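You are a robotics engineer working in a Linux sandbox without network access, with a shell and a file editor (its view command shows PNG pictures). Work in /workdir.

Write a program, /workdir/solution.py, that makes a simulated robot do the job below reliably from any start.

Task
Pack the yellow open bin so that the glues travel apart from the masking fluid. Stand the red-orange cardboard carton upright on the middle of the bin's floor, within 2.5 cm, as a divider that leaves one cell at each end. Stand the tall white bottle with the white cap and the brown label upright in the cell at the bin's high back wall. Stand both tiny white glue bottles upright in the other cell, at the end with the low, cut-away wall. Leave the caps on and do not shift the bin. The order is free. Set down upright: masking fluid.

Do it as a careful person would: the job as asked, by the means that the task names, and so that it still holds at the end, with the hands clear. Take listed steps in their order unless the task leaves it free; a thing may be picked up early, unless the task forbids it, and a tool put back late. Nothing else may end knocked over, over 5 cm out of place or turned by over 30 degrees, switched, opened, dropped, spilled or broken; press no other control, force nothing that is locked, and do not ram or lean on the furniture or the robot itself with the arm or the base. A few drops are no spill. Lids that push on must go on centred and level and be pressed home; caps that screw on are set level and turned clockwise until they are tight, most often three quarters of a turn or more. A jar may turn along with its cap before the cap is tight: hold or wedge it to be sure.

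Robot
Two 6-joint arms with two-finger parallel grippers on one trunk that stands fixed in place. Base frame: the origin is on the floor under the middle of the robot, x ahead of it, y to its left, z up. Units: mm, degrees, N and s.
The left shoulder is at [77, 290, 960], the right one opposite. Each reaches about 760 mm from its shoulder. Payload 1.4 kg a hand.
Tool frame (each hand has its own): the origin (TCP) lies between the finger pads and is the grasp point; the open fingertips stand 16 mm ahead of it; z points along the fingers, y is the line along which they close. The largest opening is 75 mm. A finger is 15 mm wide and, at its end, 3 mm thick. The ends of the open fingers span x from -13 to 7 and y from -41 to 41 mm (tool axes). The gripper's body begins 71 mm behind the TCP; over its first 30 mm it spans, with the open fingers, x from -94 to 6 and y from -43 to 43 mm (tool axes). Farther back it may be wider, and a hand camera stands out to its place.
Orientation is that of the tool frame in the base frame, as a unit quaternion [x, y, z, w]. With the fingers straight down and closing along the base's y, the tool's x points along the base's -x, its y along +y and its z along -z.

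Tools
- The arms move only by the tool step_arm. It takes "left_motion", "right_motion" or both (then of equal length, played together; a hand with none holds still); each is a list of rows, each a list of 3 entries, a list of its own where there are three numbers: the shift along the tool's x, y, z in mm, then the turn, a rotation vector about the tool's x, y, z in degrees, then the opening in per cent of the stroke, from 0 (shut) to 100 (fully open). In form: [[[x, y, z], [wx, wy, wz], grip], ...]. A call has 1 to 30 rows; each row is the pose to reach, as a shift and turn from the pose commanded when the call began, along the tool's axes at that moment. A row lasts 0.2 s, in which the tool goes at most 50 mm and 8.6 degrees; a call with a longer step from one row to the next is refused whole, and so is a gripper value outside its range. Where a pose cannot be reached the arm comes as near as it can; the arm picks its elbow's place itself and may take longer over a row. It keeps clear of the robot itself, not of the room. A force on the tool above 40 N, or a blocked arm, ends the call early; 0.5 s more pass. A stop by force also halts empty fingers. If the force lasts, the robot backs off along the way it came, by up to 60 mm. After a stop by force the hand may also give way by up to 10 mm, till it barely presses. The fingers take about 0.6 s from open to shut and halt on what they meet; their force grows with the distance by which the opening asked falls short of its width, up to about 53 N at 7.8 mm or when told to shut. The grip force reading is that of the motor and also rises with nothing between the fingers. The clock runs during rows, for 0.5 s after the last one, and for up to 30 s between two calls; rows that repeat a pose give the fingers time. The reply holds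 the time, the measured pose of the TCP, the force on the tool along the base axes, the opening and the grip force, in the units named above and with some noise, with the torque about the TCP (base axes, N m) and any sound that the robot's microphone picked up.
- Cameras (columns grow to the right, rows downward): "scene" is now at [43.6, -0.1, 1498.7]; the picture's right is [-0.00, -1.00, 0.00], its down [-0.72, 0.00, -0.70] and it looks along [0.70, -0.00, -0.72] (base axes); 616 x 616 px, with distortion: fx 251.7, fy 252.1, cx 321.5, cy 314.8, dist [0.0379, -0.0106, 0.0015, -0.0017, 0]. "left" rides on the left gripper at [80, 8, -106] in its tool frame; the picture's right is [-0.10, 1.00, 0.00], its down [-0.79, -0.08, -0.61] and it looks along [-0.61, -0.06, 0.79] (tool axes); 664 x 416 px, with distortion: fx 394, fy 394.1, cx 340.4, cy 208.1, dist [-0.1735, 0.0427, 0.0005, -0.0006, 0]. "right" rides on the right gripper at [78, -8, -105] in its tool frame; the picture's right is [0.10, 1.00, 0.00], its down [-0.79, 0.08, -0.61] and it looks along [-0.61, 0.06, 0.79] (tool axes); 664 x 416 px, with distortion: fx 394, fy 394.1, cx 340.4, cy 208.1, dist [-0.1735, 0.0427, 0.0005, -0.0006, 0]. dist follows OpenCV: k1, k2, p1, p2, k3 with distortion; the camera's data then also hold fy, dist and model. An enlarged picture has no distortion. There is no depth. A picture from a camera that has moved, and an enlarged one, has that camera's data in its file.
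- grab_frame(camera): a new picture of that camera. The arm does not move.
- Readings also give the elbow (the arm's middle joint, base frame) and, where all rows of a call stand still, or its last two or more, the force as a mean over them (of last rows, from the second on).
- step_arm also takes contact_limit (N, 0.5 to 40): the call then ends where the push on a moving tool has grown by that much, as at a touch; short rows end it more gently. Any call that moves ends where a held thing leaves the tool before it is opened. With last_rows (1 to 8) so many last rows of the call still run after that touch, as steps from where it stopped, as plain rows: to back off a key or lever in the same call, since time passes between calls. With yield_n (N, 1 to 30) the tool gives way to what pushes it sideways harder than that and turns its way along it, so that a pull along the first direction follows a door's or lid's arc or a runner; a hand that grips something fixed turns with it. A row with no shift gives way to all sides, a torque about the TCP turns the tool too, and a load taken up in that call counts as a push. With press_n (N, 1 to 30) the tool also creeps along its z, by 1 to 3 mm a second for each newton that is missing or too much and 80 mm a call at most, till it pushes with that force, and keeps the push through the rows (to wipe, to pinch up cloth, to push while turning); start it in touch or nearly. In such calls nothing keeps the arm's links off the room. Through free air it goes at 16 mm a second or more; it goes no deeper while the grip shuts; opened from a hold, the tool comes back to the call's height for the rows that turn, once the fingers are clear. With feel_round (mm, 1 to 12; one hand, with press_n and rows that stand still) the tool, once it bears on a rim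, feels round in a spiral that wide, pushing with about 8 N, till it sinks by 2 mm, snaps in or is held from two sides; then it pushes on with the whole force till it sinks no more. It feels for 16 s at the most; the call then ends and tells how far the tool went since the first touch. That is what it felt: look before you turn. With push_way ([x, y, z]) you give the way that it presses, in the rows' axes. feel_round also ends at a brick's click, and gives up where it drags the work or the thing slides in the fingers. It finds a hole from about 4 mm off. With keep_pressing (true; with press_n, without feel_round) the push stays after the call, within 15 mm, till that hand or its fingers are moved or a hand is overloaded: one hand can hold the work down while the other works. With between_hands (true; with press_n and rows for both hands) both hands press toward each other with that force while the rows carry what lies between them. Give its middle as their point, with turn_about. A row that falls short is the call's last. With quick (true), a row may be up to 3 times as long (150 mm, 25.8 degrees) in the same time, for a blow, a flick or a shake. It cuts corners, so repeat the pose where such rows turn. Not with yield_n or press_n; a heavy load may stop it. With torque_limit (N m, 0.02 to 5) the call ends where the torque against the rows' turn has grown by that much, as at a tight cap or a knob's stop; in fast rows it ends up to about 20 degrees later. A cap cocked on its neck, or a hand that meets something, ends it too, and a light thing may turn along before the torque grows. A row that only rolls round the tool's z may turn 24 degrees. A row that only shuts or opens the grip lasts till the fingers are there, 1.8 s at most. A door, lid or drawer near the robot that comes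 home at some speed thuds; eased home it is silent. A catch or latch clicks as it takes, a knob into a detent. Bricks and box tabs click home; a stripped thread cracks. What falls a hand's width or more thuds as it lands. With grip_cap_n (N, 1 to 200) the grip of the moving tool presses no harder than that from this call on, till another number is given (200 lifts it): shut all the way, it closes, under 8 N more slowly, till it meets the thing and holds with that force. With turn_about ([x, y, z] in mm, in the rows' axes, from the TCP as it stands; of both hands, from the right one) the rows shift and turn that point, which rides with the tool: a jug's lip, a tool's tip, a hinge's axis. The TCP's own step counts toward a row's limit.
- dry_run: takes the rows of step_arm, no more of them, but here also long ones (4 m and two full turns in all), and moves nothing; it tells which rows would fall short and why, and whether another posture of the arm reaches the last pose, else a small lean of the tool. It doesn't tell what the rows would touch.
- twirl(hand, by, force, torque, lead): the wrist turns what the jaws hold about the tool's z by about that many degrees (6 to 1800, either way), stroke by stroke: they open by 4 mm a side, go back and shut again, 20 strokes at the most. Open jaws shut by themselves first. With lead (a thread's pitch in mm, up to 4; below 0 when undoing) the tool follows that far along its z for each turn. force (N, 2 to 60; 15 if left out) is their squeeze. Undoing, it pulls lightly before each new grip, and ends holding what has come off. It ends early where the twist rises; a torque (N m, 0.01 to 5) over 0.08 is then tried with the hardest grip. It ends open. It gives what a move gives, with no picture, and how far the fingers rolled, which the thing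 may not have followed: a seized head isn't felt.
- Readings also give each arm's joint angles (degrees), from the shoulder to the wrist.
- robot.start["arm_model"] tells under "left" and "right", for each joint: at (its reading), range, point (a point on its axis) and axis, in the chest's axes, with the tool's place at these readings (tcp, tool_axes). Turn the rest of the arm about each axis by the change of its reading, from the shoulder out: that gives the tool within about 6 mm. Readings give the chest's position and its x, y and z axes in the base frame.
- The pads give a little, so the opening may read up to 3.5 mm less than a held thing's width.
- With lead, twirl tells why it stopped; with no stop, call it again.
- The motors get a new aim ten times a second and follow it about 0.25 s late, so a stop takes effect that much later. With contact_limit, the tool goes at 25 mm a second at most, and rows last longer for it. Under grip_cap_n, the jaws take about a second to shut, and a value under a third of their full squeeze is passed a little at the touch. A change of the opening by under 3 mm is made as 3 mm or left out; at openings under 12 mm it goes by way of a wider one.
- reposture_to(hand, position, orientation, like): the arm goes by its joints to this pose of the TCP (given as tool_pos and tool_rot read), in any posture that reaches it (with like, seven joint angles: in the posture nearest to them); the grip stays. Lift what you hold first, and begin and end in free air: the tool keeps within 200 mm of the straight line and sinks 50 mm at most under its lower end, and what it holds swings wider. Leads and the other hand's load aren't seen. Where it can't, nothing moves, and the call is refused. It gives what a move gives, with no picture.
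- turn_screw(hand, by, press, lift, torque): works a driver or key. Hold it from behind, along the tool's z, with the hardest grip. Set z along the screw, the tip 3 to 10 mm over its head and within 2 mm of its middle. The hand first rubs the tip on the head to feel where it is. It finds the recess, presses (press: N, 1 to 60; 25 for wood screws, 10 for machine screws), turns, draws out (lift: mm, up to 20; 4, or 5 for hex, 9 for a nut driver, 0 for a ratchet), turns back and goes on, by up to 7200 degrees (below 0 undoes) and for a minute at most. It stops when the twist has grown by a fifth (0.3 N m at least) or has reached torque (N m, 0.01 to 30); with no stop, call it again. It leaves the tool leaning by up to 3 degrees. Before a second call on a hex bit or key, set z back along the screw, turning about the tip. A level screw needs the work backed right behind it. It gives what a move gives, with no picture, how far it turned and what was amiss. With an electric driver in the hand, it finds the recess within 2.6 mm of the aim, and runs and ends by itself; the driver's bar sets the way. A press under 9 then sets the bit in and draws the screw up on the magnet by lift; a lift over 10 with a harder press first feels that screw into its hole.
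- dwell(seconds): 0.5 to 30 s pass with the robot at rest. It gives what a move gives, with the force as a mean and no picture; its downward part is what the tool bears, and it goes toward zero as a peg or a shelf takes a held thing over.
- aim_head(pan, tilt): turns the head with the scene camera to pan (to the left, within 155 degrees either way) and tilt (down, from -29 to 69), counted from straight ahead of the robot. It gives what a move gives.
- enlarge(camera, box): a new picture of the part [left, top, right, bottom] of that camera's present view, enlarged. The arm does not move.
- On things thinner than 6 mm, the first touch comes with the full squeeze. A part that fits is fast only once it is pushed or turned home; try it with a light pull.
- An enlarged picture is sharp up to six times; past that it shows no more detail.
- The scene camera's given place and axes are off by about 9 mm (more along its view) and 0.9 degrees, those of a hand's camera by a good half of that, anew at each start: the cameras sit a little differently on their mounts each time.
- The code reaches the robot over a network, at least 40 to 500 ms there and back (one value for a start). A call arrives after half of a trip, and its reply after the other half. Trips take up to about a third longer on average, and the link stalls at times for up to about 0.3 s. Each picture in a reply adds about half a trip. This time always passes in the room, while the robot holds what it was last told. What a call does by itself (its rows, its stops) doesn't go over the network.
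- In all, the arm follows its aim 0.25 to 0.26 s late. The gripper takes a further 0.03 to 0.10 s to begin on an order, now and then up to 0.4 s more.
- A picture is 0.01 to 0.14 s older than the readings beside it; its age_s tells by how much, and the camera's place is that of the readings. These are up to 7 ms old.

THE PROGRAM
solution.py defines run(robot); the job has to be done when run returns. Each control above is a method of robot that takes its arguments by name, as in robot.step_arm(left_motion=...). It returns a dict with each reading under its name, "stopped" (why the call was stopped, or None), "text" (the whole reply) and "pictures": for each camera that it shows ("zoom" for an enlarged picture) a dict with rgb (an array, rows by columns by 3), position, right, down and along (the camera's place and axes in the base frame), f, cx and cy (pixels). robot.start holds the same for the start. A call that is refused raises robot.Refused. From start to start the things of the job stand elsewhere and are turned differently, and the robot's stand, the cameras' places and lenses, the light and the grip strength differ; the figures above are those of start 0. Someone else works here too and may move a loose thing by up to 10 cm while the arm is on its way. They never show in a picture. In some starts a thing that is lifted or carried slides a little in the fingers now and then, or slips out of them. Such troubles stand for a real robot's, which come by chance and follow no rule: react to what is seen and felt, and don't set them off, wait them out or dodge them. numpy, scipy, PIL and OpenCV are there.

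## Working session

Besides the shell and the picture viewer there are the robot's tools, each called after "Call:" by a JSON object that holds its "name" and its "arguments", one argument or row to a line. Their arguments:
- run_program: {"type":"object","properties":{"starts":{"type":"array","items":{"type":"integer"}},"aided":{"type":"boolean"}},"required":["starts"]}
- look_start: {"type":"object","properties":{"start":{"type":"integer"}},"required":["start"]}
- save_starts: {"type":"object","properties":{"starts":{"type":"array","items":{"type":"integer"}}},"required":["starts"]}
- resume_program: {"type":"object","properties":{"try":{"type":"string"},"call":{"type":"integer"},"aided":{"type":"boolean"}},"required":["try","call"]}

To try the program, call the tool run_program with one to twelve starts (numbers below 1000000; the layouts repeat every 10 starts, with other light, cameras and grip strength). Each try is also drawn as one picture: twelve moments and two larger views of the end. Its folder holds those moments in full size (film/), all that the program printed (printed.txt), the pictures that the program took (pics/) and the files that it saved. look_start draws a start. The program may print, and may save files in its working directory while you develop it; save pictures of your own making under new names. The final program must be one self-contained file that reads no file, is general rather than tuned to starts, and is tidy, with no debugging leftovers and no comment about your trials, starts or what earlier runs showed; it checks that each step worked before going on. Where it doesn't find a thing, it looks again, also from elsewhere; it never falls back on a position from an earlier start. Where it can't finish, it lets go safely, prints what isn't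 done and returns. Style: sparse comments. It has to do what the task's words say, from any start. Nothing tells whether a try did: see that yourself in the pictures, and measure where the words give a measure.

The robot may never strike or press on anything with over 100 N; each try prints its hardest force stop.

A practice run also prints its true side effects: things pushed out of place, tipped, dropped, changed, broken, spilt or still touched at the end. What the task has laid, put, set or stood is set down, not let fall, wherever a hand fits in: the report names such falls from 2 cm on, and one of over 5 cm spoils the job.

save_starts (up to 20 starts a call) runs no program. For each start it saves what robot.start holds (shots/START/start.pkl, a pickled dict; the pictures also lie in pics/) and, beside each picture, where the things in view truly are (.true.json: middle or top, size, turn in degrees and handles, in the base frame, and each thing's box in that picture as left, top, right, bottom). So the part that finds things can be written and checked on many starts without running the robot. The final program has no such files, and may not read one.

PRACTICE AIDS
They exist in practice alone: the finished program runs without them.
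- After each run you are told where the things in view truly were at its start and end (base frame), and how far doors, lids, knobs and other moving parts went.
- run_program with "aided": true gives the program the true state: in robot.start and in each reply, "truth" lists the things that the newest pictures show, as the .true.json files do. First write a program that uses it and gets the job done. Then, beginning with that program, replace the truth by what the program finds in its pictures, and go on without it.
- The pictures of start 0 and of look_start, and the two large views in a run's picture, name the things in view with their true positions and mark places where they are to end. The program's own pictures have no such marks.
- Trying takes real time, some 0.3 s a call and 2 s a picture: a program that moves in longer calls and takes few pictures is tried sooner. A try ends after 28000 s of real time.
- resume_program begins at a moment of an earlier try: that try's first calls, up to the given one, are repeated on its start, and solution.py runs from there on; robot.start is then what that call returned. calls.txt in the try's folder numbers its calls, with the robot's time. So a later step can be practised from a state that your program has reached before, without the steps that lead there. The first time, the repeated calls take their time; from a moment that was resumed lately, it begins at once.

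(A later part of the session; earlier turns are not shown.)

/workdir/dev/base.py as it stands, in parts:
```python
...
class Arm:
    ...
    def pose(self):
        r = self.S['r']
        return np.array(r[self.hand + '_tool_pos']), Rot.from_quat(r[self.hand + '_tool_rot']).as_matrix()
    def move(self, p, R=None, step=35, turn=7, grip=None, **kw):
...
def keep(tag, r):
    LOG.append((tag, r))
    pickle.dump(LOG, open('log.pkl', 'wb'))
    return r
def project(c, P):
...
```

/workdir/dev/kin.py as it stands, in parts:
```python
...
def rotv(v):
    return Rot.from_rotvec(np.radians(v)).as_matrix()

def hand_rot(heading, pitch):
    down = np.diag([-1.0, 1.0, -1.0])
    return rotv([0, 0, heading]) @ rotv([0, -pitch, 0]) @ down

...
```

View /workdir/dev/m0.png

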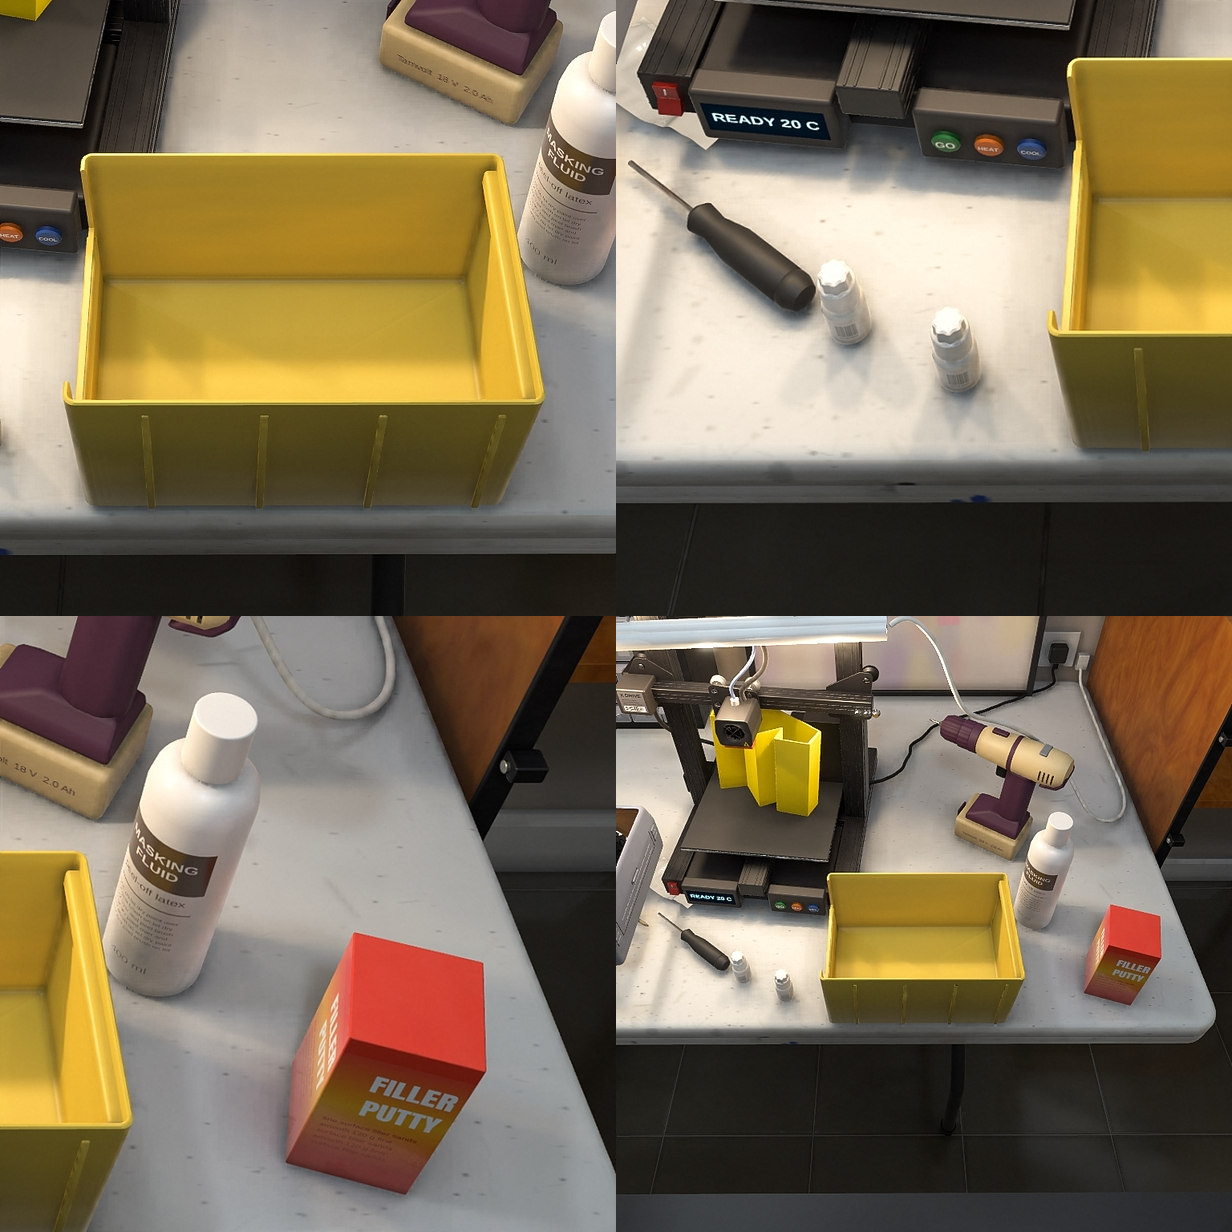

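View /workdir/dev/m1.png

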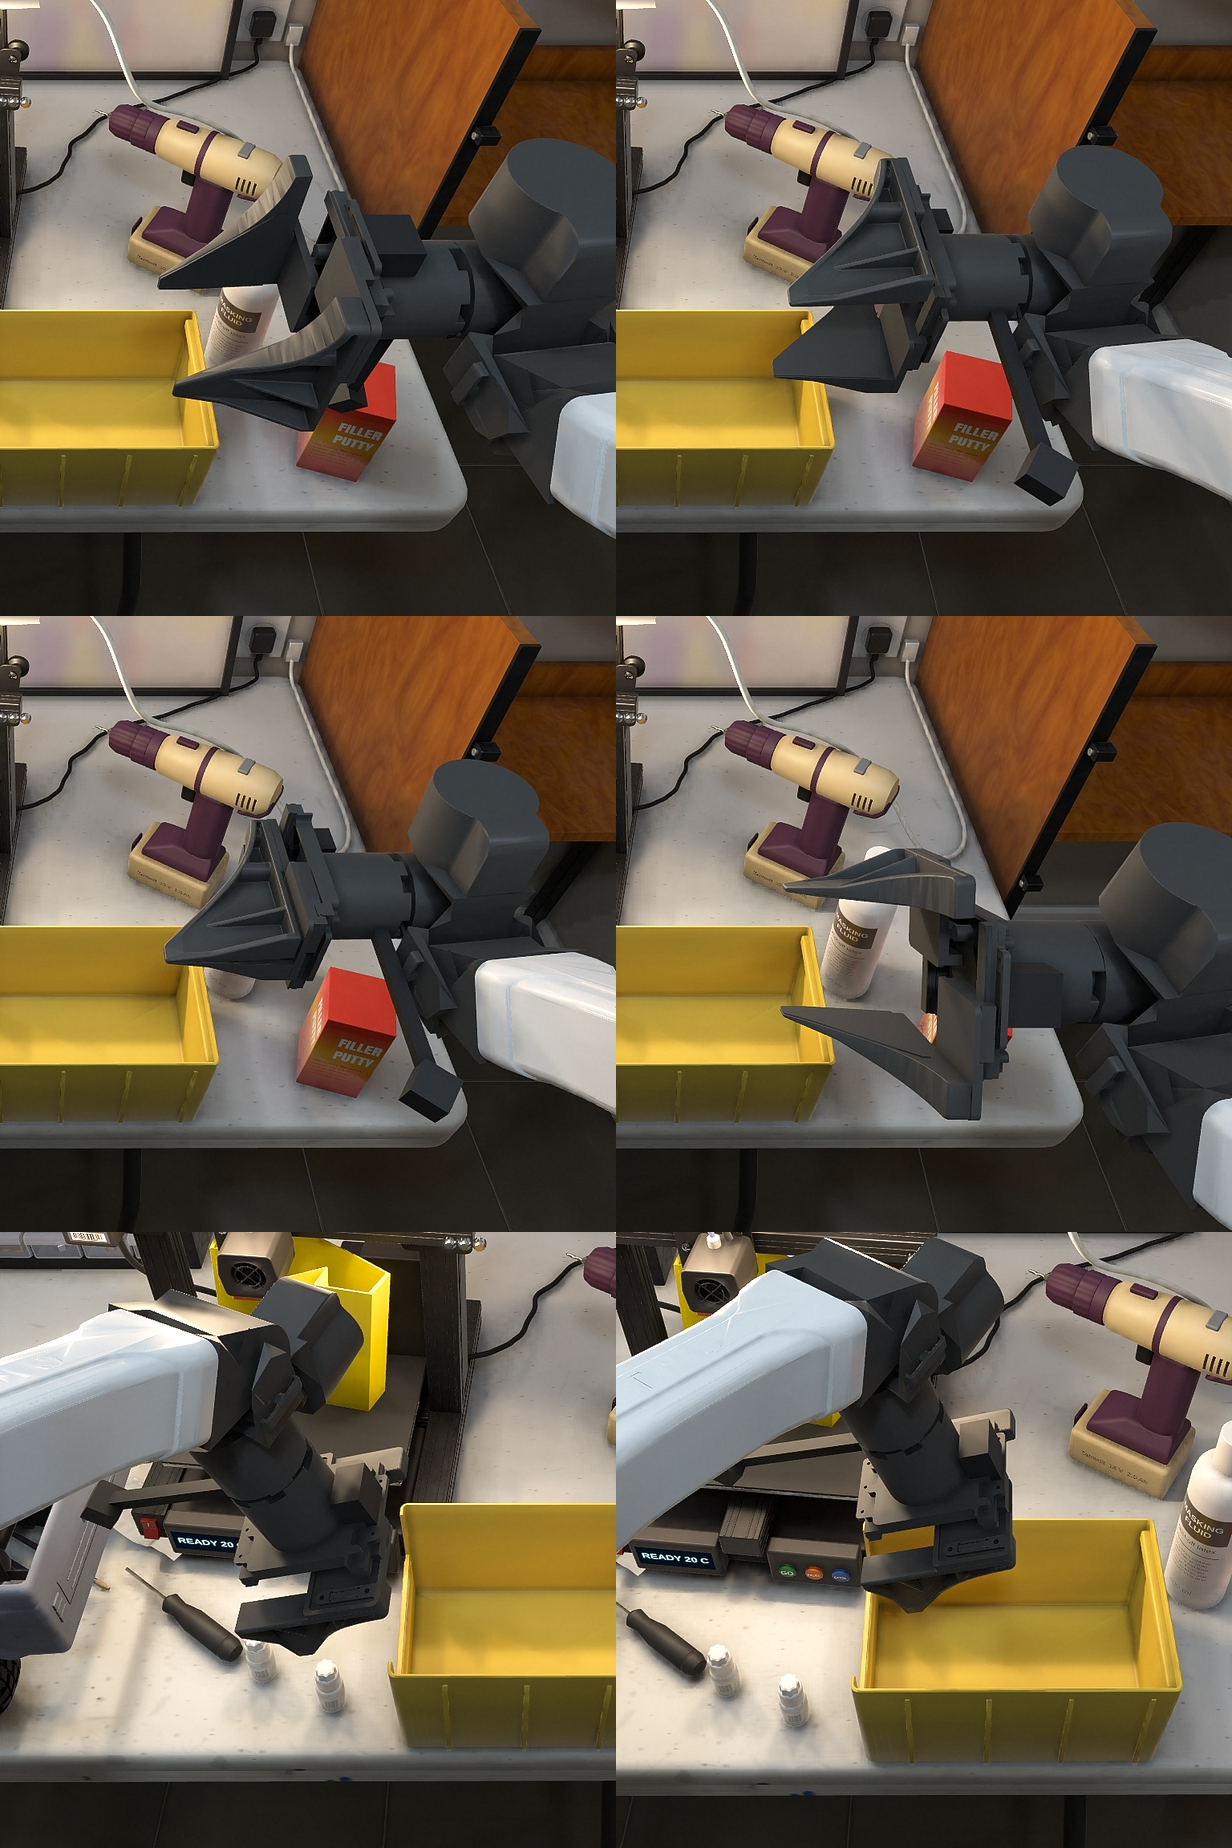

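```bash
cd /workdir/dev; cat > t2.py <<'EOF'
import pickle,cv2
from kin import *
exec(open('base.py').read())
L=pickle.load(open('../runs/002_start0/log.pkl','rb'))
ims=[]
for i,(t,r) in enumerate(L):
    if t in('g2','g3','g4','g1'):
        pr=L[i-1][1]; p=np.array(pr['right_tool_pos']); R=Rot.from_quat(pr['right_tool_rot']).as_matrix()
        c=r['pictures']['zoom']; im=cv2.resize(c['rgb'][:,:,::-1],None,fx=1.5,fy=1.5).copy()
        print(t,'view dir in tool',(R.T@(p-c['position'])/np.linalg.norm(p-c['position'])).round(2))
        def ln(a,b,col):
            a=project(c,p+R@np.array(a))*1.5;b=project(c,p+R@np.array(b))*1.5
            cv2.line(im,tuple(a.round().astype(int).tolist()),tuple(b.round().astype(int).tolist()),col,1)
        if t in('g2','g3'):
            for z in range(-200,21,20): ln([-100,0,z],[100,0,z],(0,255,0) if z else (0,0,255))
            for x in range(-100,101,20): ln([x,0,-200],[x,0,20],(0,255,0) if x else (0,0,255))
        else:
            X=-44
            for z in range(-200,21,20): ln([X,-80,z],[X,80,z],(0,255,0) if z else (0,0,255))
            for y in range(-80,81,20): ln([X,y,-200],[X,y,20],(0,255,0) if y else (0,0,255))
            for s in(-1,1): ln([0,s*38,16],[0,s*38,-70],(255,0,255))
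        ims.append(im[150:850])
cv2.imwrite('m0.png',np.vstack([np.hstack(ims[:2]),np.hstack(ims[2:])]))
for t,r in L:
    if t=='right': print(r['truth'])
EOF
python3 t2.py
```

```text
g1 view dir in tool [ 0.79 -0.57 -0.2 ]
g2 view dir in tool [-0.57 -0.79 -0.2 ]
g3 view dir in tool [-0.58 -0.79 -0.2 ]
g4 view dir in tool [ 0.95  0.24 -0.2 ]
[{'name': 'putty carton', 'centre': [429.0, -310.0, 802.0], 'size': [60.0, 60.0, 125.0], 'yaw': -17.0, 'tilt': 0, 'foot_top_z': [740.0, 865.0]}, {'name': 'parts bin', 'top': [440.0, -50.0, 744.0], 'size': [136.0, 221.0], 'yaw': 180.0}, {'name': 'masking fluid bottle', 'centre': [533.0, -225.0, 842.0], 'size': [56.0, 56.0, 204.0], 'yaw': -96.0, 'tilt': 0, 'foot_top_z': [740.0, 944.0]}, {'name': 'glue bottle', 'centre': [408.0, 124.0, 762.0], 'size': [22.0, 22.0, 44.0], 'yaw': -90.0, 'tilt': 0, 'foot_top_z': [740.0, 784.0]}, {'name': 'glue bottle', 'centre': [434.0, 184.0, 762.0], 'size': [22.0, 22.0, 44.0], 'yaw': -90.0, 'tilt': 0, 'foot_top_z': [740.0, 784.0]}, {'name': 'left rear truck wheel', 'centre': [404.0, 419.0, 793.0], 'moves': 'turns', 'axis': [-1.0, 0.0, 0.0], 'pivot': [404.0, 419.0, 793.0], 'now': 0.0, 'shut_open': [0.0, 360.0]}, {'name': 'truck body shell', 'centre': [500.0, 567.0, 892.0], 'size': [512.0, 211.0, 159.0], 'yaw': -90.0, 'tilt': 0, 'foot_top_z': [813.0, 972.0]}, {'name': 'lid', 'centre': [434.0, 184.0, 784.0], 'size': [20.0, 19.0, 24.0], 'yaw': -90.0, 'tilt': 0, 'foot_top_z': [772.0, 796.0]}, {'name': 'print head', 'centre': [647.0, 181.0, 1011.0], 'moves': 'slides', 'axis': [-0.1, -0.99, 0.0], 'now': -0.0, 'shut_open': [-90.0, 30.0]}, {'name': 'battery pack', 'centre': [478.0, 560.0, 834.0], 'size': [90.0, 34.0, 24.0], 'yaw': -90.0, 'tilt': 0, 'foot_top_z': [822.0, 846.0]}, {'name': 'lid', 'centre': [408.0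, 124.0, 784.0], 'size': [20.0, 19.0, 24.0], 'yaw': -90.0, 'tilt': 0, 'foot_top_z': [772.0, 796.0]}, {'name': 'hex driver', 'centre': [485.0, 264.0, 750.0], 'size': [143.0, 21.0, 21.0], 'yaw': 54.0, 'tilt': 0, 'foot_top_z': [740.0, 761.0]}, {'name': 'long nose pliers', 'centre': [426.0, 483.0, 744.0], 'size': [94.0, 114.0, 9.0], 'yaw': -90.0, 'tilt': 0, 'foot_top_z': [740.0, 749.0]}, {'name': 'printer gantry', 'centre': [707.0, 242.0, 1022.0], 'moves': 'slides', 'axis': [0.0, 0.0, 1.0], 'now': -0.0, 'shut_open': [-158.0, 60.0]}, {'name': 'lid', 'centre': [533.0, -225.0, 930.0], 'size': [31.0, 30.0, 34.0], 'yaw': -96.0, 'tilt': 0, 'foot_top_z': [913.0, 947.0]}, {'name': 'filament tube', 'centre': [706.0, 196.0, 1077.0], 'corners': [[762.0, 268.0, 1070.0], [762.0, 280.0, 1070.0], [654.0, 182.0, 1043.0], [666.0, 151.0, 1099.0]], 'top_z': 1105.0}]
```

View /workdir/dev/m0.png

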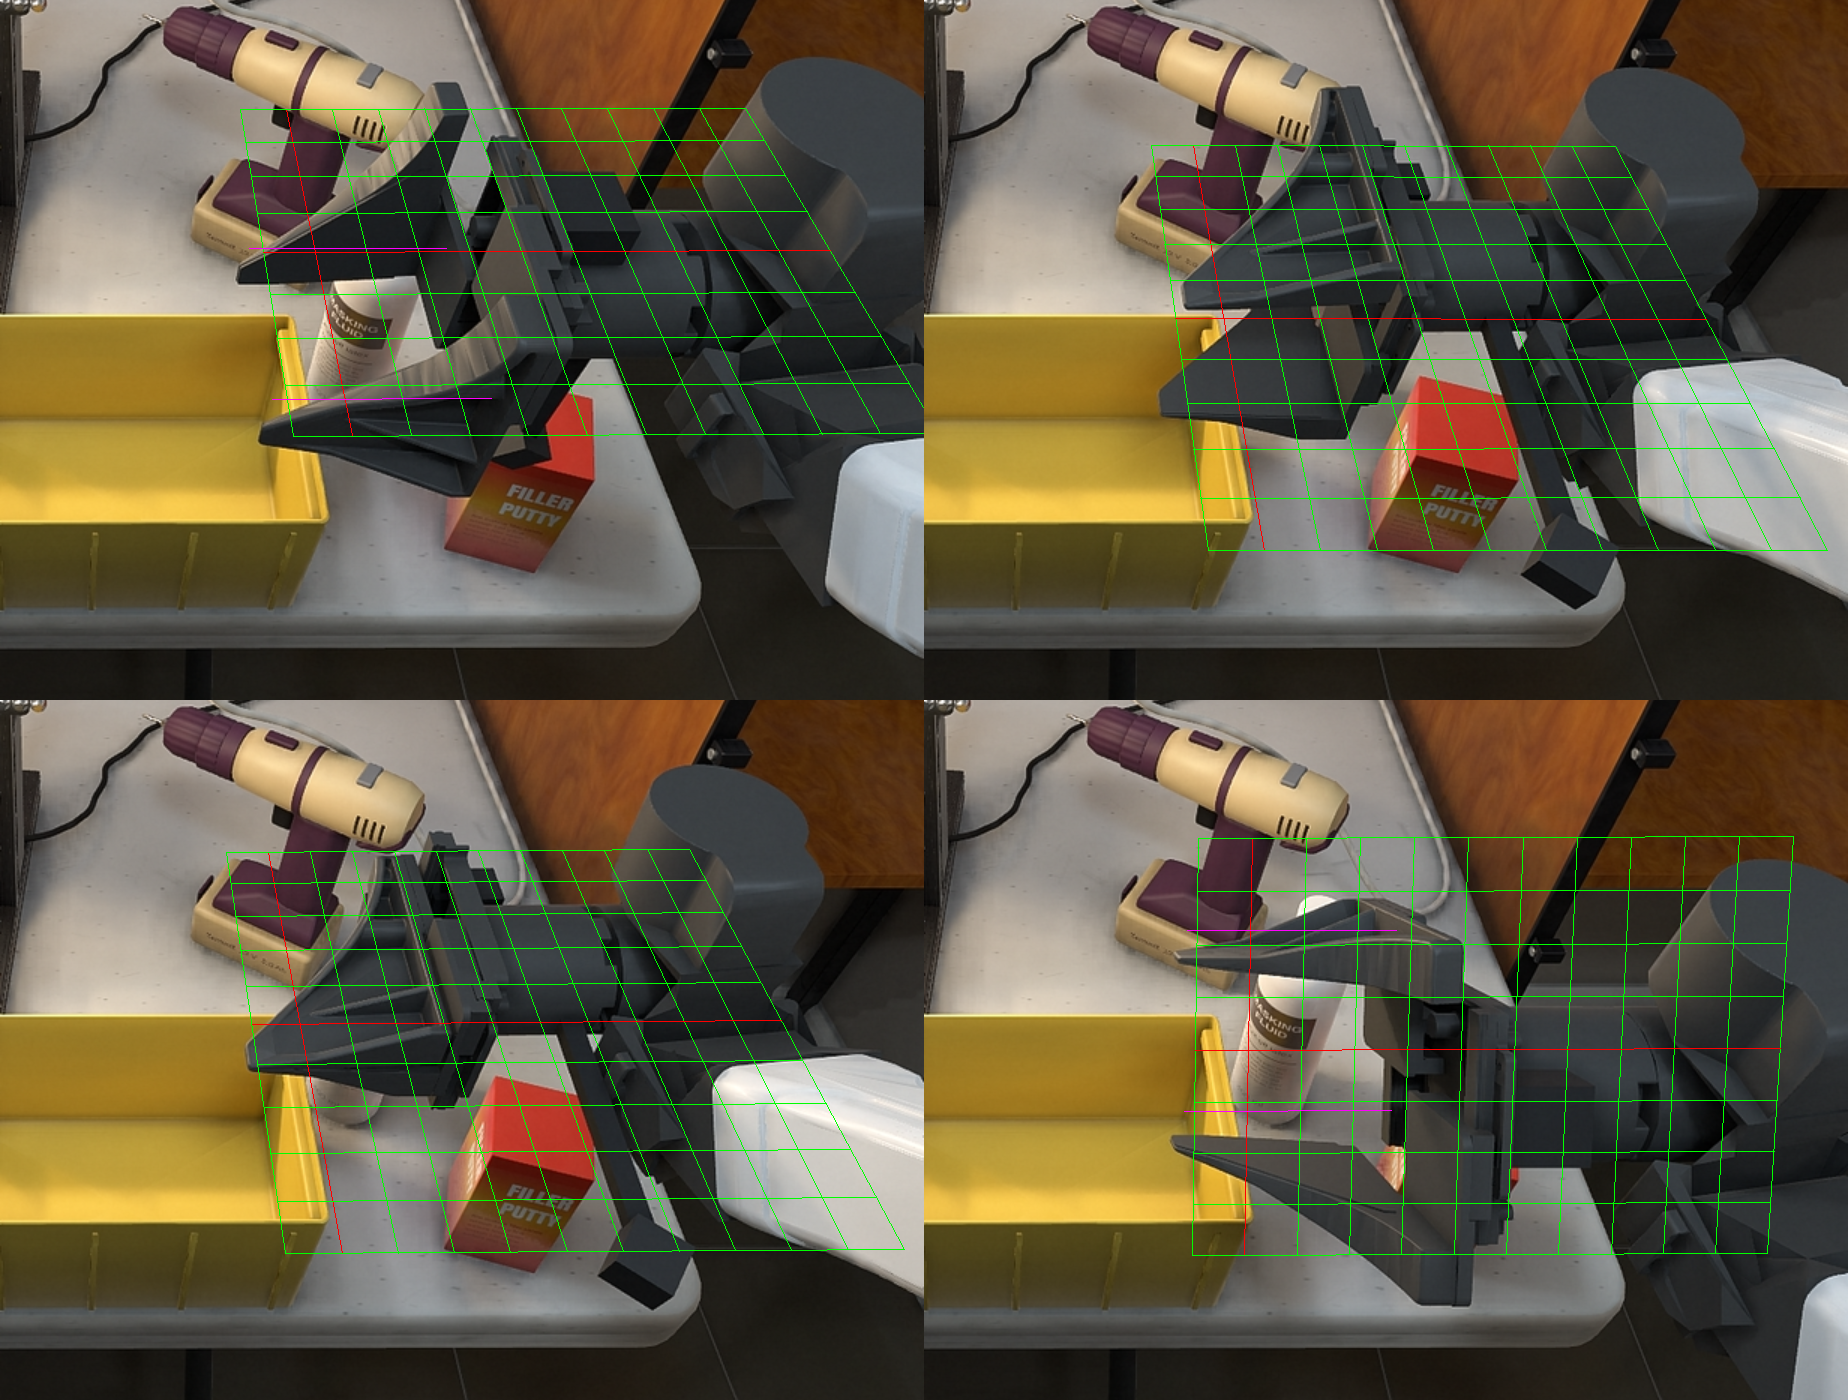

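```bash
cd /workdir/dev; cat > e2.py <<'EOF'
def run(robot):
    S = {'r': robot.start}
    L, R = Arm(robot, 'left', S), Arm(robot, 'right', S)
    T = robot.start['truth']
    def th(n): return [t for t in T if t['name'] == n and 'centre' in t]
    sc = robot.start['pictures']['scene']
    def zoom(tag, P, half):
        u = project(sc, P)
        r = robot.enlarge(camera='scene', box=[int(u[0] - half), int(u[1] - half), int(u[0] + half), int(u[1] + half)])
        r['read'] = S['r']
        return keep(tag, r)
    def shot(tag, A):
        r = robot.grab_frame(camera=A.hand); r['read'] = S['r']
        return keep(tag, r)
    def go(A, p, M, **k):
        A.move(p, M, **k); A.move(p, M, **k)
    for A, s in ((L, 1), (R, -1)):
        p, M = A.pose()
        A.move([p[0] - 20, p[1], 1040], hand_rot(0, 20))
        A.move([280, s * 420, 1100], hand_rot(0, 30))
    r = keep('scene', robot.grab_frame(camera='scene'))
    T = r['truth']
    B = np.array(th('parts bin')[0]['centre']); C = np.array(th('putty carton')[0]['centre']); F = np.array(th('masking fluid bottle')[0]['centre'])
    G = sorted([np.array(t['centre']) for t in th('glue bottle')], key=lambda g: g[1])
    k = sc['f'] / 251.7
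    zoom('bin', B, 55 * k); zoom('glue', (G[0] + G[1]) / 2, 50 * k); zoom('right', (C + F) / 2, 60 * k); zoom('all', B + [20, 0, 0], 140 * k)
    if abs(sc['f'] - 251.7) < .1:
        R.move([330, -250, 1100], hand_rot(30, 60))
        go(R, [330, 50, 1100], hand_rot(90, 90) @ rotv([0, 0, 54.3]))
        zoom('gy', [330, -20, 1100], 75)
        go(R, [330, 50, 1100], hand_rot(90, 90) @ rotv([0, 0, -35.7]))
        zoom('gx', [330, -20, 1100], 75)
        go(R, [330, 50, 1100], hand_rot(90, 90) @ rotv([0, 0, -35.7]), grip=30)
        zoom('gx30', [330, -20, 1100], 75)
        R.move([330, -300, 1100], hand_rot(30, 60), grip=100)
    def at(P, z, back=0, hd=0): return [P[0] - back * np.cos(np.radians(hd)), P[1] - back * np.sin(np.radians(hd)), z]
    L.move([330, 250, 1000], hand_rot(-20, 25))
    for P, z, hd, pt in ((G[1], 900, -20, 25), (G[1], 840, -20, 25), (G[0], 900, -45, 20), (G[0], 900, -90, 10), (B + [0, 85, 0], 900, -90, 10), (B + [0, 60, 0], 900, -90, 25), (B + [0, 70, 0], 900, -45, 25), (B + [0, 70, 0], 900, 0, 25), (B + [-40, 70, 0], 900, 0, 5), (B + [-100, 70, 0], 950, -30, 25)):
        go(L, at(P, z), hand_rot(hd, pt)); shot('L', L)
    L.move([280, 420, 1100], hand_rot(0, 30))
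    for P, z, bk, hd, pt in ((C, 1000, 80, 0, 35), (C, 980, 60, 20, 25), (C, 930, 40, 0, 40), (F, 1000, 150, 10, 45), (F, 990, 60, 10, 55), (B, 1020, 0, 0, 45), (B, 1000, 60, 0, 40), (B, 920, 0, 0, 45), (B, 1000, 60, 45, 35), (B, 1000, 0, 90, 45), (B + [0, -70, 0], 1020, 0, 45, 55), (B + [0, -70, 0], 1020, 0, 0, 55)):
        go(R, at(P, z, bk, hd), hand_rot(hd, pt)); shot('R', R)
EOF
cat kin.py base.py e2.py > ../solution.py
```

```text
(no output)
```

Call:
{"name": "run_program", "arguments": {
  "starts": [0,3],
  "aided": true
}}

```text
start 0: the program crashed; ended at 6 s after 5 calls; force stops 0; side effects: none; picture: runs/003_start0/film.png
truly, at the start (base frame, mm): putty carton middle [429.0, -310.0, 802.0], turned -17.0 degrees; parts bin top [440.0, -50.0, 744.0], turned 180.0 degrees; masking fluid bottle middle [533.0, -225.0, 842.0], turned -96.0 degrees; glue bottle middle [408.0, 124.0, 762.0], turned -90.0 degrees; glue bottle middle [434.0, 184.0, 762.0], turned -90.0 degrees; lid middle [408.0, 124.0, 784.0], turned -90.0 degrees; lid middle [434.0, 184.0, 784.0], turned -90.0 degrees; parts bin middle [440.0, -50.0, 802.0], turned 180.0 degrees; cool button middle [523.0, 94.0, 770.0], slid to -0.0 (shut 0.0, open 3.0); preheat button middle [526.0, 118.0, 770.0], slid to -0.0 (shut 0.0, open 3.0); print button middle [528.0, 142.0, 770.0], slid to -0.0 (shut 0.0, open 3.0); hex driver middle [485.0, 264.0, 750.0], turned 54.0 degrees; printer power switch middle [535.0, 56.0, 765.0], turned to 12.0 degrees (shut -12.0, open 12.0); print head middle [647.0, 181.0, 1011.0], slid to -0.0 (shut -90.0, open 30.0); left rear truck wheel middle [404.0, 419.0, 793.0], turned to 0.0 degrees (shut 0.0, open 360.0); light bar switch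 middle [562.0, 304.0, 765.0], turned to 12.0 degrees (shut -12.0, open 12.0)
truly, at the end (base frame, mm): putty carton middle [429.0, -310.0, 802.0], turned -17.0 degrees; parts bin top [440.0, -50.0, 744.0], turned 180.0 degrees; masking fluid bottle middle [533.0, -225.0, 842.0], turned -96.0 degrees; glue bottle middle [408.0, 124.0, 762.0], turned -90.0 degrees; glue bottle middle [434.0, 184.0, 762.0], turned -90.0 degrees; left rear truck wheel middle [404.0, 419.0, 793.0], turned to 0.0 degrees (shut 0.0, open 360.0); truck body shell middle [500.0, 567.0, 892.0], turned -90.0 degrees; battery pack middle [478.0, 560.0, 834.0], turned -90.0 degrees; lid middle [533.0, -225.0, 930.0], turned -96.0 degrees; long nose pliers middle [426.0, 483.0, 744.0], turned -90.0 degrees; truck power switch middle [557.0, 538.0, 837.0], turned to -12.0 degrees (shut -12.0, open 12.0); model truck middle [500.0, 591.0, 834.0], turned -90.0 degrees; lid middle [434.0, 184.0, 784.0], turned -90.0 degrees; hex driver middle [485.0, 264.0, 750.0], turned 54.0 degrees; right rear truck wheel middle [596.0, 419.0, 793.0], turned to 0.0 degrees (shut 0.0, open 360.0); fine paint brush middle [542.0, 436.0, 743.0], turned -120.0 degrees
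truly, parts that move: cool button slides from 0 (shut) to 3 (open) mm: -0 at the start, -0 to -0 on the way, -0 at the end; preheat button slides from 0 (shut) to 3 (open) mm: -0 at the start, -0 to -0 on the way, -0 at the end; print button slides from 0 (shut) to 3 (open) mm: -0 at the start, -0 to -0 on the way, -0 at the end; printer power switch turns from -12 (shut) to 12 (open) degrees: 12 at the start, 12 to 12 on the way, 12 at the end; print head slides from -90 (shut) to 30 (open) mm: -0 at the start, -0 to -0 on the way, -0 at the end; left rear truck wheel turns from 0 (shut) to 360 (open) degrees: 0 at the start, 0 to 0 on the way, 0 at the end; light bar switch turns from -12 (shut) to 12 (open) degrees: 12 at the start, 12 to 12 on the way, 12 at the end; right rear truck wheel turns from 0 (shut) to 360 (open) degrees: 0 at the start, 0 to 0 on the way, 0 at the end
left move [ 292.  117. 1040.] err [-0.1  0.2 -4.3] [ 0.   0.9 -0.2] F [-2.6, 4.2, -5.2] w 75.0 None 1.2 []
left move [ 280  420 1100] err [-1.9  0.   0. ] [ 0.1 -0.7  0.4] F [-1.6, -2.2, -4.7] w 75.0 None 3.6 []
right move [ 227. -482. 1040.] err [ 1.1 -1.2  1.5] [-0.1  0.5 -0.1] F [4.0, -3.3, 4.0] w 75.0 None 4.9 []
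right move [ 280 -420 1100] err [-3.1  0.2 -4.3] [ 0.5  0.3 -0.1] F [-0.5, -2.3, -2.7] w 75.0 None 6.1 []
Traceback (most recent call last):
  File "solution.py", line 105, in run
    B = np.array(th('parts bin')[0]['centre']); C = np.array(th('putty carton')[0]['centre']); F = np.array(th('masking fluid bottle')[0]['centre'])
                 ~~~~~~~~~~~~~~~^^^
IndexError: list index out of range

start 3: the program crashed; ended at 7 s after 5 calls; force stops 0; side effects: none; picture: runs/003_start3/film.png
truly, at the start (base frame, mm): putty carton middle [496.0, -180.0, 802.0], turned 17.0 degrees; parts bin top [432.0, 76.0, 744.0], turned -180.0 degrees; masking fluid bottle middle [566.0, -55.0, 842.0], turned -90.0 degrees; glue bottle middle [408.0, 224.0, 762.0], turned -90.0 degrees; glue bottle middle [434.0, 284.0, 762.0], turned -90.0 degrees; lid middle [408.0, 224.0, 784.0], turned -90.0 degrees; parts bin middle [432.0, 76.0, 802.0], turned -180.0 degrees; lid middle [434.0, 284.0, 784.0], turned -90.0 degrees; cool button middle [523.0, 194.0, 770.0], slid to -0.0 (shut 0.0, open 3.0); preheat button middle [526.0, 218.0, 770.0], slid to -0.0 (shut 0.0, open 3.0); print button middle [528.0, 242.0, 770.0], slid to -0.0 (shut 0.0, open 3.0); hex driver middle [485.0, 364.0, 750.0], turned 54.0 degrees; lid middle [566.0, -55.0, 930.0], turned -90.0 degrees; print head middle [647.0, 281.0, 1011.0], slid to -0.0 (shut -90.0, open 30.0); needle file middle [571.0, 58.0, 745.0], turned 96.0 degrees; left rear truck wheel middle [404.0, 519.0, 793.0], turned to 0.0 degrees (shut 0.0, open 360.0)
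truly, at the end (base frame, mm): putty carton middle [496.0, -180.0, 802.0], turned 17.0 degrees; parts bin top [432.0, 76.0, 744.0], turned -180.0 degrees; masking fluid bottle middle [566.0, -55.0, 842.0], turned -90.0 degrees; glue bottle middle [408.0, 224.0, 762.0], turned -90.0 degrees; glue bottle middle [434.0, 284.0, 762.0], turned -90.0 degrees; left rear truck wheel middle [404.0, 519.0, 793.0], turned to 0.0 degrees (shut 0.0, open 360.0); truck body shell middle [500.0, 667.0, 892.0], turned -90.0 degrees; lid middle [434.0, 284.0, 784.0], turned -90.0 degrees; lid middle [408.0, 224.0, 784.0], turned -90.0 degrees; battery pack middle [478.0, 660.0, 834.0], turned -90.0 degrees; long nose pliers middle [426.0, 583.0, 744.0], turned -90.0 degrees; print head middle [647.0, 281.0, 1011.0], slid to -0.0 (shut -90.0, open 30.0); hex driver middle [485.0, 364.0, 750.0], turned 54.0 degrees; long nose pliers handle middle [451.0, 544.0, 745.0], turned to 0.0 degrees (shut -4.0, open 24.0); truck power switch middle [557.0, 638.0, 837.0], turned to -12.0 degrees (shut -12.0, open 12.0); light bar switch middle [562.0, 404.0, 765.0], turned to 12.0 degrees (shut -12.0, open 12.0)
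truly, parts that move: cool button slides from 0 (shut) to 3 (open) mm: -0 at the start, -0 to -0 on the way, -0 at the end; preheat button slides from 0 (shut) to 3 (open) mm: -0 at the start, -0 to -0 on the way, -0 at the end; print button slides from 0 (shut) to 3 (open) mm: -0 at the start, -0 to -0 on the way, -0 at the end; print head slides from -90 (shut) to 30 (open) mm: -0 at the start, -0 to -0 on the way, -0 at the end; left rear truck wheel turns from 0 (shut) to 360 (open) degrees: 0 at the start, 0 to 0 on the way, 0 at the end; long nose pliers handle turns from -4 (shut) to 24 (open) degrees: 0 at the start, 0 to 0 on the way, 0 at the end; light bar switch turns from -12 (shut) to 12 (open) degrees: 12 at the start, 12 to 12 on the way, 12 at the end; truck power switch turns from -12 (shut) to 12 (open) degrees: -12 at the start, -12 to -12 on the way, -12 at the end
left move [ 264.  174. 1040.] err [ 0.4 -1.   0.1] [-0.5  0.5 -0.1] F [0.8, 0.3, 0.3] w 75.1 None 1.3 []
left move [ 280  420 1100] err [-2.2  2.3 -1.2] [ 0.5 -0.4  0.5] F [-1.6, -4.0, -4.4] w 75.1 None 3.8 []
right move [ 267. -424. 1040.] err [ 1.3 -0.4 -4.3] [-0.1  0.7 -0. ] F [3.0, -0.2, 1.1] w 75.1 None 5.2 []
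right move [ 280 -420 1100] err [-0.8 -0.6  1.2] [ 0.1 -0.1 -0.1] F [1.4, -2.3, 2.0] w 75.1 None 6.6 []
Traceback (most recent call last):
  File "solution.py", line 105, in run
    B = np.array(th('parts bin')[0]['centre']); C = np.array(th('putty carton')[0]['centre']); F = np.array(th('masking fluid bottle')[0]['centre'])
                 ~~~~~~~~~~~~~~~^^^
IndexError: list index out of range
```

```bash
cd /workdir/dev; sed -i "/^    T = r\['truth'\]/d" e2.py; cat kin.py base.py e2.py > ../solution.py
```

```text
(no output)
```

Call:
{"name": "run_program", "arguments": {
  "starts": [0,3],
  "aided": true
}}

```text
start 0: the program ran to its end; ended at 79 s after 88 calls; force stops 0; side effects: none; picture: runs/004_start0/film.png
truly, at the start (base frame, mm): putty carton middle [429.0, -310.0, 802.0], turned -17.0 degrees; parts bin top [440.0, -50.0, 744.0], turned 180.0 degrees; masking fluid bottle middle [533.0, -225.0, 842.0], turned -96.0 degrees; glue bottle middle [408.0, 124.0, 762.0], turned -90.0 degrees; glue bottle middle [434.0, 184.0, 762.0], turned -90.0 degrees; lid middle [408.0, 124.0, 784.0], turned -90.0 degrees; lid middle [434.0, 184.0, 784.0], turned -90.0 degrees; parts bin middle [440.0, -50.0, 802.0], turned 180.0 degrees; cool button middle [523.0, 94.0, 770.0], slid to -0.0 (shut 0.0, open 3.0); preheat button middle [526.0, 118.0, 770.0], slid to -0.0 (shut 0.0, open 3.0); print button middle [528.0, 142.0, 770.0], slid to -0.0 (shut 0.0, open 3.0); hex driver middle [485.0, 264.0, 750.0], turned 54.0 degrees; printer power switch middle [535.0, 56.0, 765.0], turned to 12.0 degrees (shut -12.0, open 12.0); print head middle [647.0, 181.0, 1011.0], slid to -0.0 (shut -90.0, open 30.0); left rear truck wheel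 middle [404.0, 419.0, 793.0], turned to 0.0 degrees (shut 0.0, open 360.0); light bar switch middle [562.0, 304.0, 765.0], turned to 12.0 degrees (shut -12.0, open 12.0)
truly, at the end (base frame, mm): putty carton middle [429.0, -310.0, 802.0], turned -17.0 degrees; parts bin top [440.0, -50.0, 744.0], turned 180.0 degrees; masking fluid bottle middle [533.0, -225.0, 842.0], turned -96.0 degrees; glue bottle middle [408.0, 124.0, 762.0], turned -90.0 degrees; glue bottle middle [434.0, 184.0, 762.0], turned -90.0 degrees; lid middle [533.0, -225.0, 930.0], turned -96.0 degrees; parts bin middle [440.0, -50.0, 802.0], turned 180.0 degrees; cordless drill middle [675.0, -201.0, 870.0], turned -123.0 degrees; drill trigger middle [687.0, -183.0, 888.0], slid to -0.0 (shut 0.0, open 8.0); drill chuck middle [728.0, -118.0, 927.0], turned to -0.0 degrees (shut 0.0, open 360.0); left rear truck wheel middle [404.0, 419.0, 793.0], turned to 0.0 degrees (shut 0.0, open 360.0); truck body shell middle [500.0, 567.0, 892.0], turned -90.0 degrees; lid middle [408.0, 124.0, 784.0], turned -90.0 degrees; cool button middle [523.0, 94.0, 770.0], slid to -0.0 (shut 0.0, open 3.0); preheat button middle [526.0, 118.0, 770.0], slid to -0.0 (shut 0.0, open 3.0); battery pack middle [478.0, 560.0, 834.0], turned -90.0 degrees
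truly, parts that move: cool button slides from 0 (shut) to 3 (open) mm: -0 at the start, -0 to -0 on the way, -0 at the end; preheat button slides from 0 (shut) to 3 (open) mm: -0 at the start, -0 to -0 on the way, -0 at the end; print button slides from 0 (shut) to 3 (open) mm: -0 at the start, -0 to -0 on the way, -0 at the end; printer power switch turns from -12 (shut) to 12 (open) degrees: 12 at the start, 12 to 12 on the way, 12 at the end; print head slides from -90 (shut) to 30 (open) mm: -0 at the start, -0 to -0 on the way, -0 at the end; left rear truck wheel turns from 0 (shut) to 360 (open) degrees: 0 at the start, 0 to 0 on the way, 0 at the end; light bar switch turns from -12 (shut) to 12 (open) degrees: 12 at the start, 12 to 12 on the way, 12 at the end; right rear truck wheel turns from 0 (shut) to 360 (open) degrees: 0 at the start, 0 to 0 on the way, 0 at the end
 w 75.0 None 51.9 []
right move [ 349. -310. 1000.] err [ 0.8 -0.7 -0.8] [-0.1  0.3  0.1] F [0.5, -1.7, 1.6] w 75.0 None 52.7 []
right move [ 373. -331.  980.] err [-2.9  1.4 -4. ] [ 0.1 -0.1 -0.5] F [-5.2, 2.4, -3.6] w 75.0 None 54.1 []
right move [ 373. -331.  980.] err [ 0.6  0.2 -0.2] [-0.1  0.1  0. ] F [-2.3, 0.5, -2.3] w 75.0 None 54.9 []
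right move [ 389. -310.  930.] err [ 1.7 -1.   1.3] [0.1 0.4 0.3] F [3.6, -1.2, 2.1] w 75.0 None 56.4 []
right move [ 389. -310.  930.] err [-0.8  0.7 -1. ] [ 0.3  0.5 -0. ] F [3.2, -0.6, -0.4] w 75.0 None 57.1 []
right move [ 385. -251. 1000.] err [-2.1 -0.5 -3.3] [-0.1 -0.4  0.2] F [-0.4, -0.7, -3.2] w 75.0 None 58.4 []
right move [ 385. -251. 1000.] err [-0.4 -0.3  3.9] [-0.1 -0.6 -0.1] F [-2.3, -2.1, -3.0] w 75.0 None 59.2 []
right move [ 474. -235.  990.] err [-1.5  0.3 -2.6] [-0.2  1.  -0.3] F [-3.3, -3.0, -0.2] w 75.0 None 60.5 []
right move [ 474. -235.  990.] err [1.9 0.6 1.1] [ 0.2 -0.1  0.1] F [-0.9, 0.7, 0.1] w 75.0 None 61.2 []
right move [ 440.  -50. 1020.] err [-2.2 -2.7  1. ] [ 0.1 -0.6  0.3] F [-4.9, -6.4, -3.6] w 75.0 None 63.1 []
right move [ 440.  -50. 1020.] err [0.9 0.3 0. ] [ 0.1 -0.4 -0.1] F [-3.6, -4.6, -2.7] w 75.0 None 63.9 []
right move [ 380.  -50. 1000.] err [ 4.6  4.4 -2.6] [-0.3  0.3  0.1] F [3.6, 4.0, 2.4] w 75.0 None 65.0 []
right move [ 380.  -50. 1000.] err [0.1 0.3 0.4] [-0.2  0.4 -0.2] F [1.5, 3.8, 1.0] w 75.0 None 65.7 []
right move [440. -50. 920.] err [-1.9 -0.7  6.6] [ 0.7 -0.5 -0.2] F [-1.4, 1.5, 2.5] w 75.0 None 67.0 []
right move [440. -50. 920.] err [-1.7 -1.3 -2.1] [-0.1  0.3  0.2] F [-1.4, -0.6, 1.0] w 75.0 None 67.8 []
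right move [ 398.  -92. 1000.] err [-0.9  2.  -9.3] [-0.8  0.5 -0.3] F [-1.5, 0.9, -2.2] w 75.0 None 70.0 []
right move [ 398.  -92. 1000.] err [ 0.3  0.1 -0.4] [-0.2  0.1  0.2] F [-0.2, 0.6, -2.7] w 75.0 None 70.7 []
right move [ 440.  -50. 1000.] err [-0.5 -1.6 10.8] [ 0.6 -0.9  0.1] F [0.3, 1.1, -0.2] w 75.0 None 72.8 []
right move [ 440.  -50. 1000.] err [ 1.1 -0.1  4.8] [ 0.4 -0.6  0.2] F [1.0, 0.1, 1.0] w 75.0 None 73.6 []
right move [ 440. -120. 1020.] err [-0.6  2.6 -8.3] [-0.6  1.2  0.3] F [0.8, 0.5, -0.5] w 75.0 None 75.7 []
right move [ 440. -120. 1020.] err [ 0.5 -1.7 -1.4] [-0.2  0.2 -0.2] F [2.4, 1.8, 0.3] w 75.0 None 76.4 []
right move [ 440. -120. 1020.] err [-0.2 -2.2  3.1] [ 0.5 -0.7 -0.1] F [-2.3, -3.4, -3.0] w 75.0 None 78.5 []
right move [ 440. -120. 1020.] err [ 0.3 -0.7  0.3] [ 0. -0.  0.] F [-4.9, -3.9, -4.2] w 75.0 None 79.3 []

start 3: the program ran to its end; ended at 89 s after 77 calls; force stops 0; side effects: none; picture: runs/004_start3/film.png
truly, at the start (base frame, mm): putty carton middle [496.0, -180.0, 802.0], turned 17.0 degrees; parts bin top [432.0, 76.0, 744.0], turned -180.0 degrees; masking fluid bottle middle [566.0, -55.0, 842.0], turned -90.0 degrees; glue bottle middle [408.0, 224.0, 762.0], turned -90.0 degrees; glue bottle middle [434.0, 284.0, 762.0], turned -90.0 degrees; lid middle [408.0, 224.0, 784.0], turned -90.0 degrees; parts bin middle [432.0, 76.0, 802.0], turned -180.0 degrees; lid middle [434.0, 284.0, 784.0], turned -90.0 degrees; cool button middle [523.0, 194.0, 770.0], slid to -0.0 (shut 0.0, open 3.0); preheat button middle [526.0, 218.0, 770.0], slid to -0.0 (shut 0.0, open 3.0); print button middle [528.0, 242.0, 770.0], slid to -0.0 (shut 0.0, open 3.0); hex driver middle [485.0, 364.0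, 750.0], turned 54.0 degrees; lid middle [566.0, -55.0, 930.0], turned -90.0 degrees; print head middle [647.0, 281.0, 1011.0], slid to -0.0 (shut -90.0, open 30.0); needle file middle [571.0, 58.0, 745.0], turned 96.0 degrees; left rear truck wheel middle [404.0, 519.0, 793.0], turned to 0.0 degrees (shut 0.0, open 360.0)
truly, at the end (base frame, mm): putty carton middle [496.0, -180.0, 802.0], turned 17.0 degrees; parts bin top [432.0, 76.0, 744.0], turned -180.0 degrees; masking fluid bottle middle [566.0, -55.0, 842.0], turned -90.0 degrees; glue bottle middle [408.0, 224.0, 762.0], turned -90.0 degrees; glue bottle middle [434.0, 284.0, 762.0], turned -90.0 degrees; lid middle [566.0, -55.0, 930.0], turned -90.0 degrees; parts bin middle [432.0, 76.0, 802.0], turned -180.0 degrees; cordless drill middle [675.0, -101.0, 870.0], turned -123.0 degrees; drill trigger middle [687.0, -83.0, 888.0], slid to -0.0 (shut 0.0, open 8.0); drill chuck middle [728.0, -18.0, 927.0], turned to -0.0 degrees (shut 0.0, open 360.0); lid middle [408.0, 224.0, 784.0], turned -90.0 degrees; cool button middle [523.0, 194.0, 770.0], slid to -0.0 (shut 0.0, open 3.0); preheat button middle [526.0, 218.0, 770.0], slid to -0.0 (shut 0.0, open 3.0); print head middle [647.0, 281.0, 1011.0], slid to -0.0 (shut -90.0, open 30.0); left rear truck wheel middle [404.0, 519.0, 793.0], turned to 0.0 degrees (shut 0.0, open 360.0); print button middle [528.0, 242.0, 770.0], slid to -0.0 (shut 0.0, open 3.0)
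truly, parts that move: cool button slides from 0 (shut) to 3 (open) mm: -0 at the start, -0 to -0 on the way, -0 at the end; preheat button slides from 0 (shut) to 3 (open) mm: -0 at the start, -0 to -0 on the way, -0 at the end; print button slides from 0 (shut) to 3 (open) mm: -0 at the start, -0 to -0 on the way, -0 at the end; print head slides from -90 (shut) to 30 (open) mm: -0 at the start, -0 to -0 on the way, -0 at the end; left rear truck wheel turns from 0 (shut) to 360 (open) degrees: 0 at the start, 0 to 0 on the way, 0 at the end; long nose pliers handle turns from -4 (shut) to 24 (open) degrees: 0 at the start, 0 to 0 on the way, 0 at the end; light bar switch turns from -12 (shut) to 12 (open) degrees: 12 at the start, 12 to 12 on the way, 12 at the end; truck power switch turns from -12 (shut) to 12 (open) degrees: -12 at the start, -12 to -12 on the way, -12 at the end
2, -2.0] w 75.1 None 49.8 []
right move [ 416. -180. 1000.] err [0.2 0.8 0.6] [0.1 0.1 0.1] F [-4.1, -2.0, -2.5] w 75.1 None 50.9 []
right move [ 440. -201.  980.] err [1.7 1.7 2.7] [ 0.1 -1.1 -0.4] F [-7.1, -0.8, -4.2] w 75.1 None 53.0 []
right move [ 440. -201.  980.] err [ 0.6  1.  -0.6] [-0.1 -0.1 -0.1] F [-3.9, 0.0, -2.2] w 75.1 None 54.1 []
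right move [ 456. -180.  930.] err [-0.4 -1.2 -2.9] [0.3 1.1 0.8] F [2.8, 1.1, 0.7] w 75.1 None 56.2 []
right move [ 456. -180.  930.] err [ 0.4 -0.2 -1.3] [-0.2  0.4 -0.4] F [3.9, 0.7, -1.5] w 75.1 None 57.3 []
right move [ 418.  -81. 1000.] err [-0.8  3.8 -2.8] [-0.4 -0.3  0.3] F [-3.0, -3.4, -4.1] w 75.1 None 59.4 []
right move [ 418.  -81. 1000.] err [-0.7  1.8 -1.2] [-0.2 -0.4  0.1] F [0.3, 1.0, -1.5] w 75.1 None 60.4 []
right move [507. -65. 990.] err [-2.3 -5.9  6.6] [ 0.5 -0.  -0.5] F [-5.6, -2.5, -0.4] w 75.1 None 62.4 []
right move [507. -65. 990.] err [ 1.8 -1.1  0.3] [0.1 0.  0. ] F [-0.7, -0.3, -0.2] w 75.1 None 63.6 []
right move [ 432.   76. 1020.] err [ 0.3 -0.1  3.6] [ 0.3 -0.3  0.5] F [-5.5, -9.3, -5.1] w 75.1 None 66.0 []
right move [ 432.   76. 1020.] err [0.4 0.6 2.9] [ 0.5 -0.5 -0. ] F [-2.7, -3.4, -0.6] w 75.1 None 67.0 []
right move [ 372.   76. 1000.] err [ 4.   3.9 -8.9] [-1.   0.3 -0.2] F [4.1, 7.4, 2.6] w 75.1 None 68.7 []
right move [ 372.   76. 1000.] err [-1.1 -2.4 -0.1] [-0.4  0.4 -0.2] F [-0.1, 0.4, -0.5] w 75.1 None 69.9 []
right move [432.  76. 920.] err [-4.5  3.5 11.9] [ 1.6 -0.   0.1] F [-2.7, -1.4, 0.2] w 75.1 None 71.9 []
right move [432.  76. 920.] err [ 0.2 -1.1  0. ] [ 0.1 -0.3 -0.1] F [-0.2, -0.6, 2.7] w 75.1 None 72.9 []
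right move [ 390.   34. 1000.] err [  0.4  -0.2 -15.5] [-1.6  0.7 -0.5] F [-0.4, 0.6, -2.6] w 75.1 None 75.7 []
right move [ 390.   34. 1000.] err [0.  0.2 0.9] [ 0.1 -0.2 -0.1] F [1.1, 2.0, -1.7] w 75.1 None 76.8 []
right move [ 432.   76. 1000.] err [-1.  -0.2 10.1] [ 0.3 -0.8  0.1] F [-8.0, -5.1, -4.8] w 75.1 None 79.5 []
right move [ 432.   76. 1000.] err [-0.4  0.   4.4] [ 0.3 -0.3  0.1] F [-4.1, -2.2, -1.8] w 75.1 None 80.6 []
right move [ 432.    6. 1020.] err [ 3.1 -0.5 -9.6] [-0.6  1.2  0.3] F [7.5, 3.5, 3.3] w 75.1 None 83.3 []
right move [ 432.    6. 1020.] err [0.5 0.5 0.7] [0.2 0.1 0.1] F [4.3, 2.1, 1.6] w 75.1 None 84.3 []
right move [ 432.    6. 1020.] err [-1.2 -1.   4.2] [ 0.3 -0.7  0.6] F [-2.5, -4.9, -2.9] w 75.1 None 87.1 []
right move [ 432.    6. 1020.] err [-0.2 -0.9  0.6] [-0.   0.1 -0.2] F [-4.0, -7.7, -2.7] w 75.1 None 88.2 []
```

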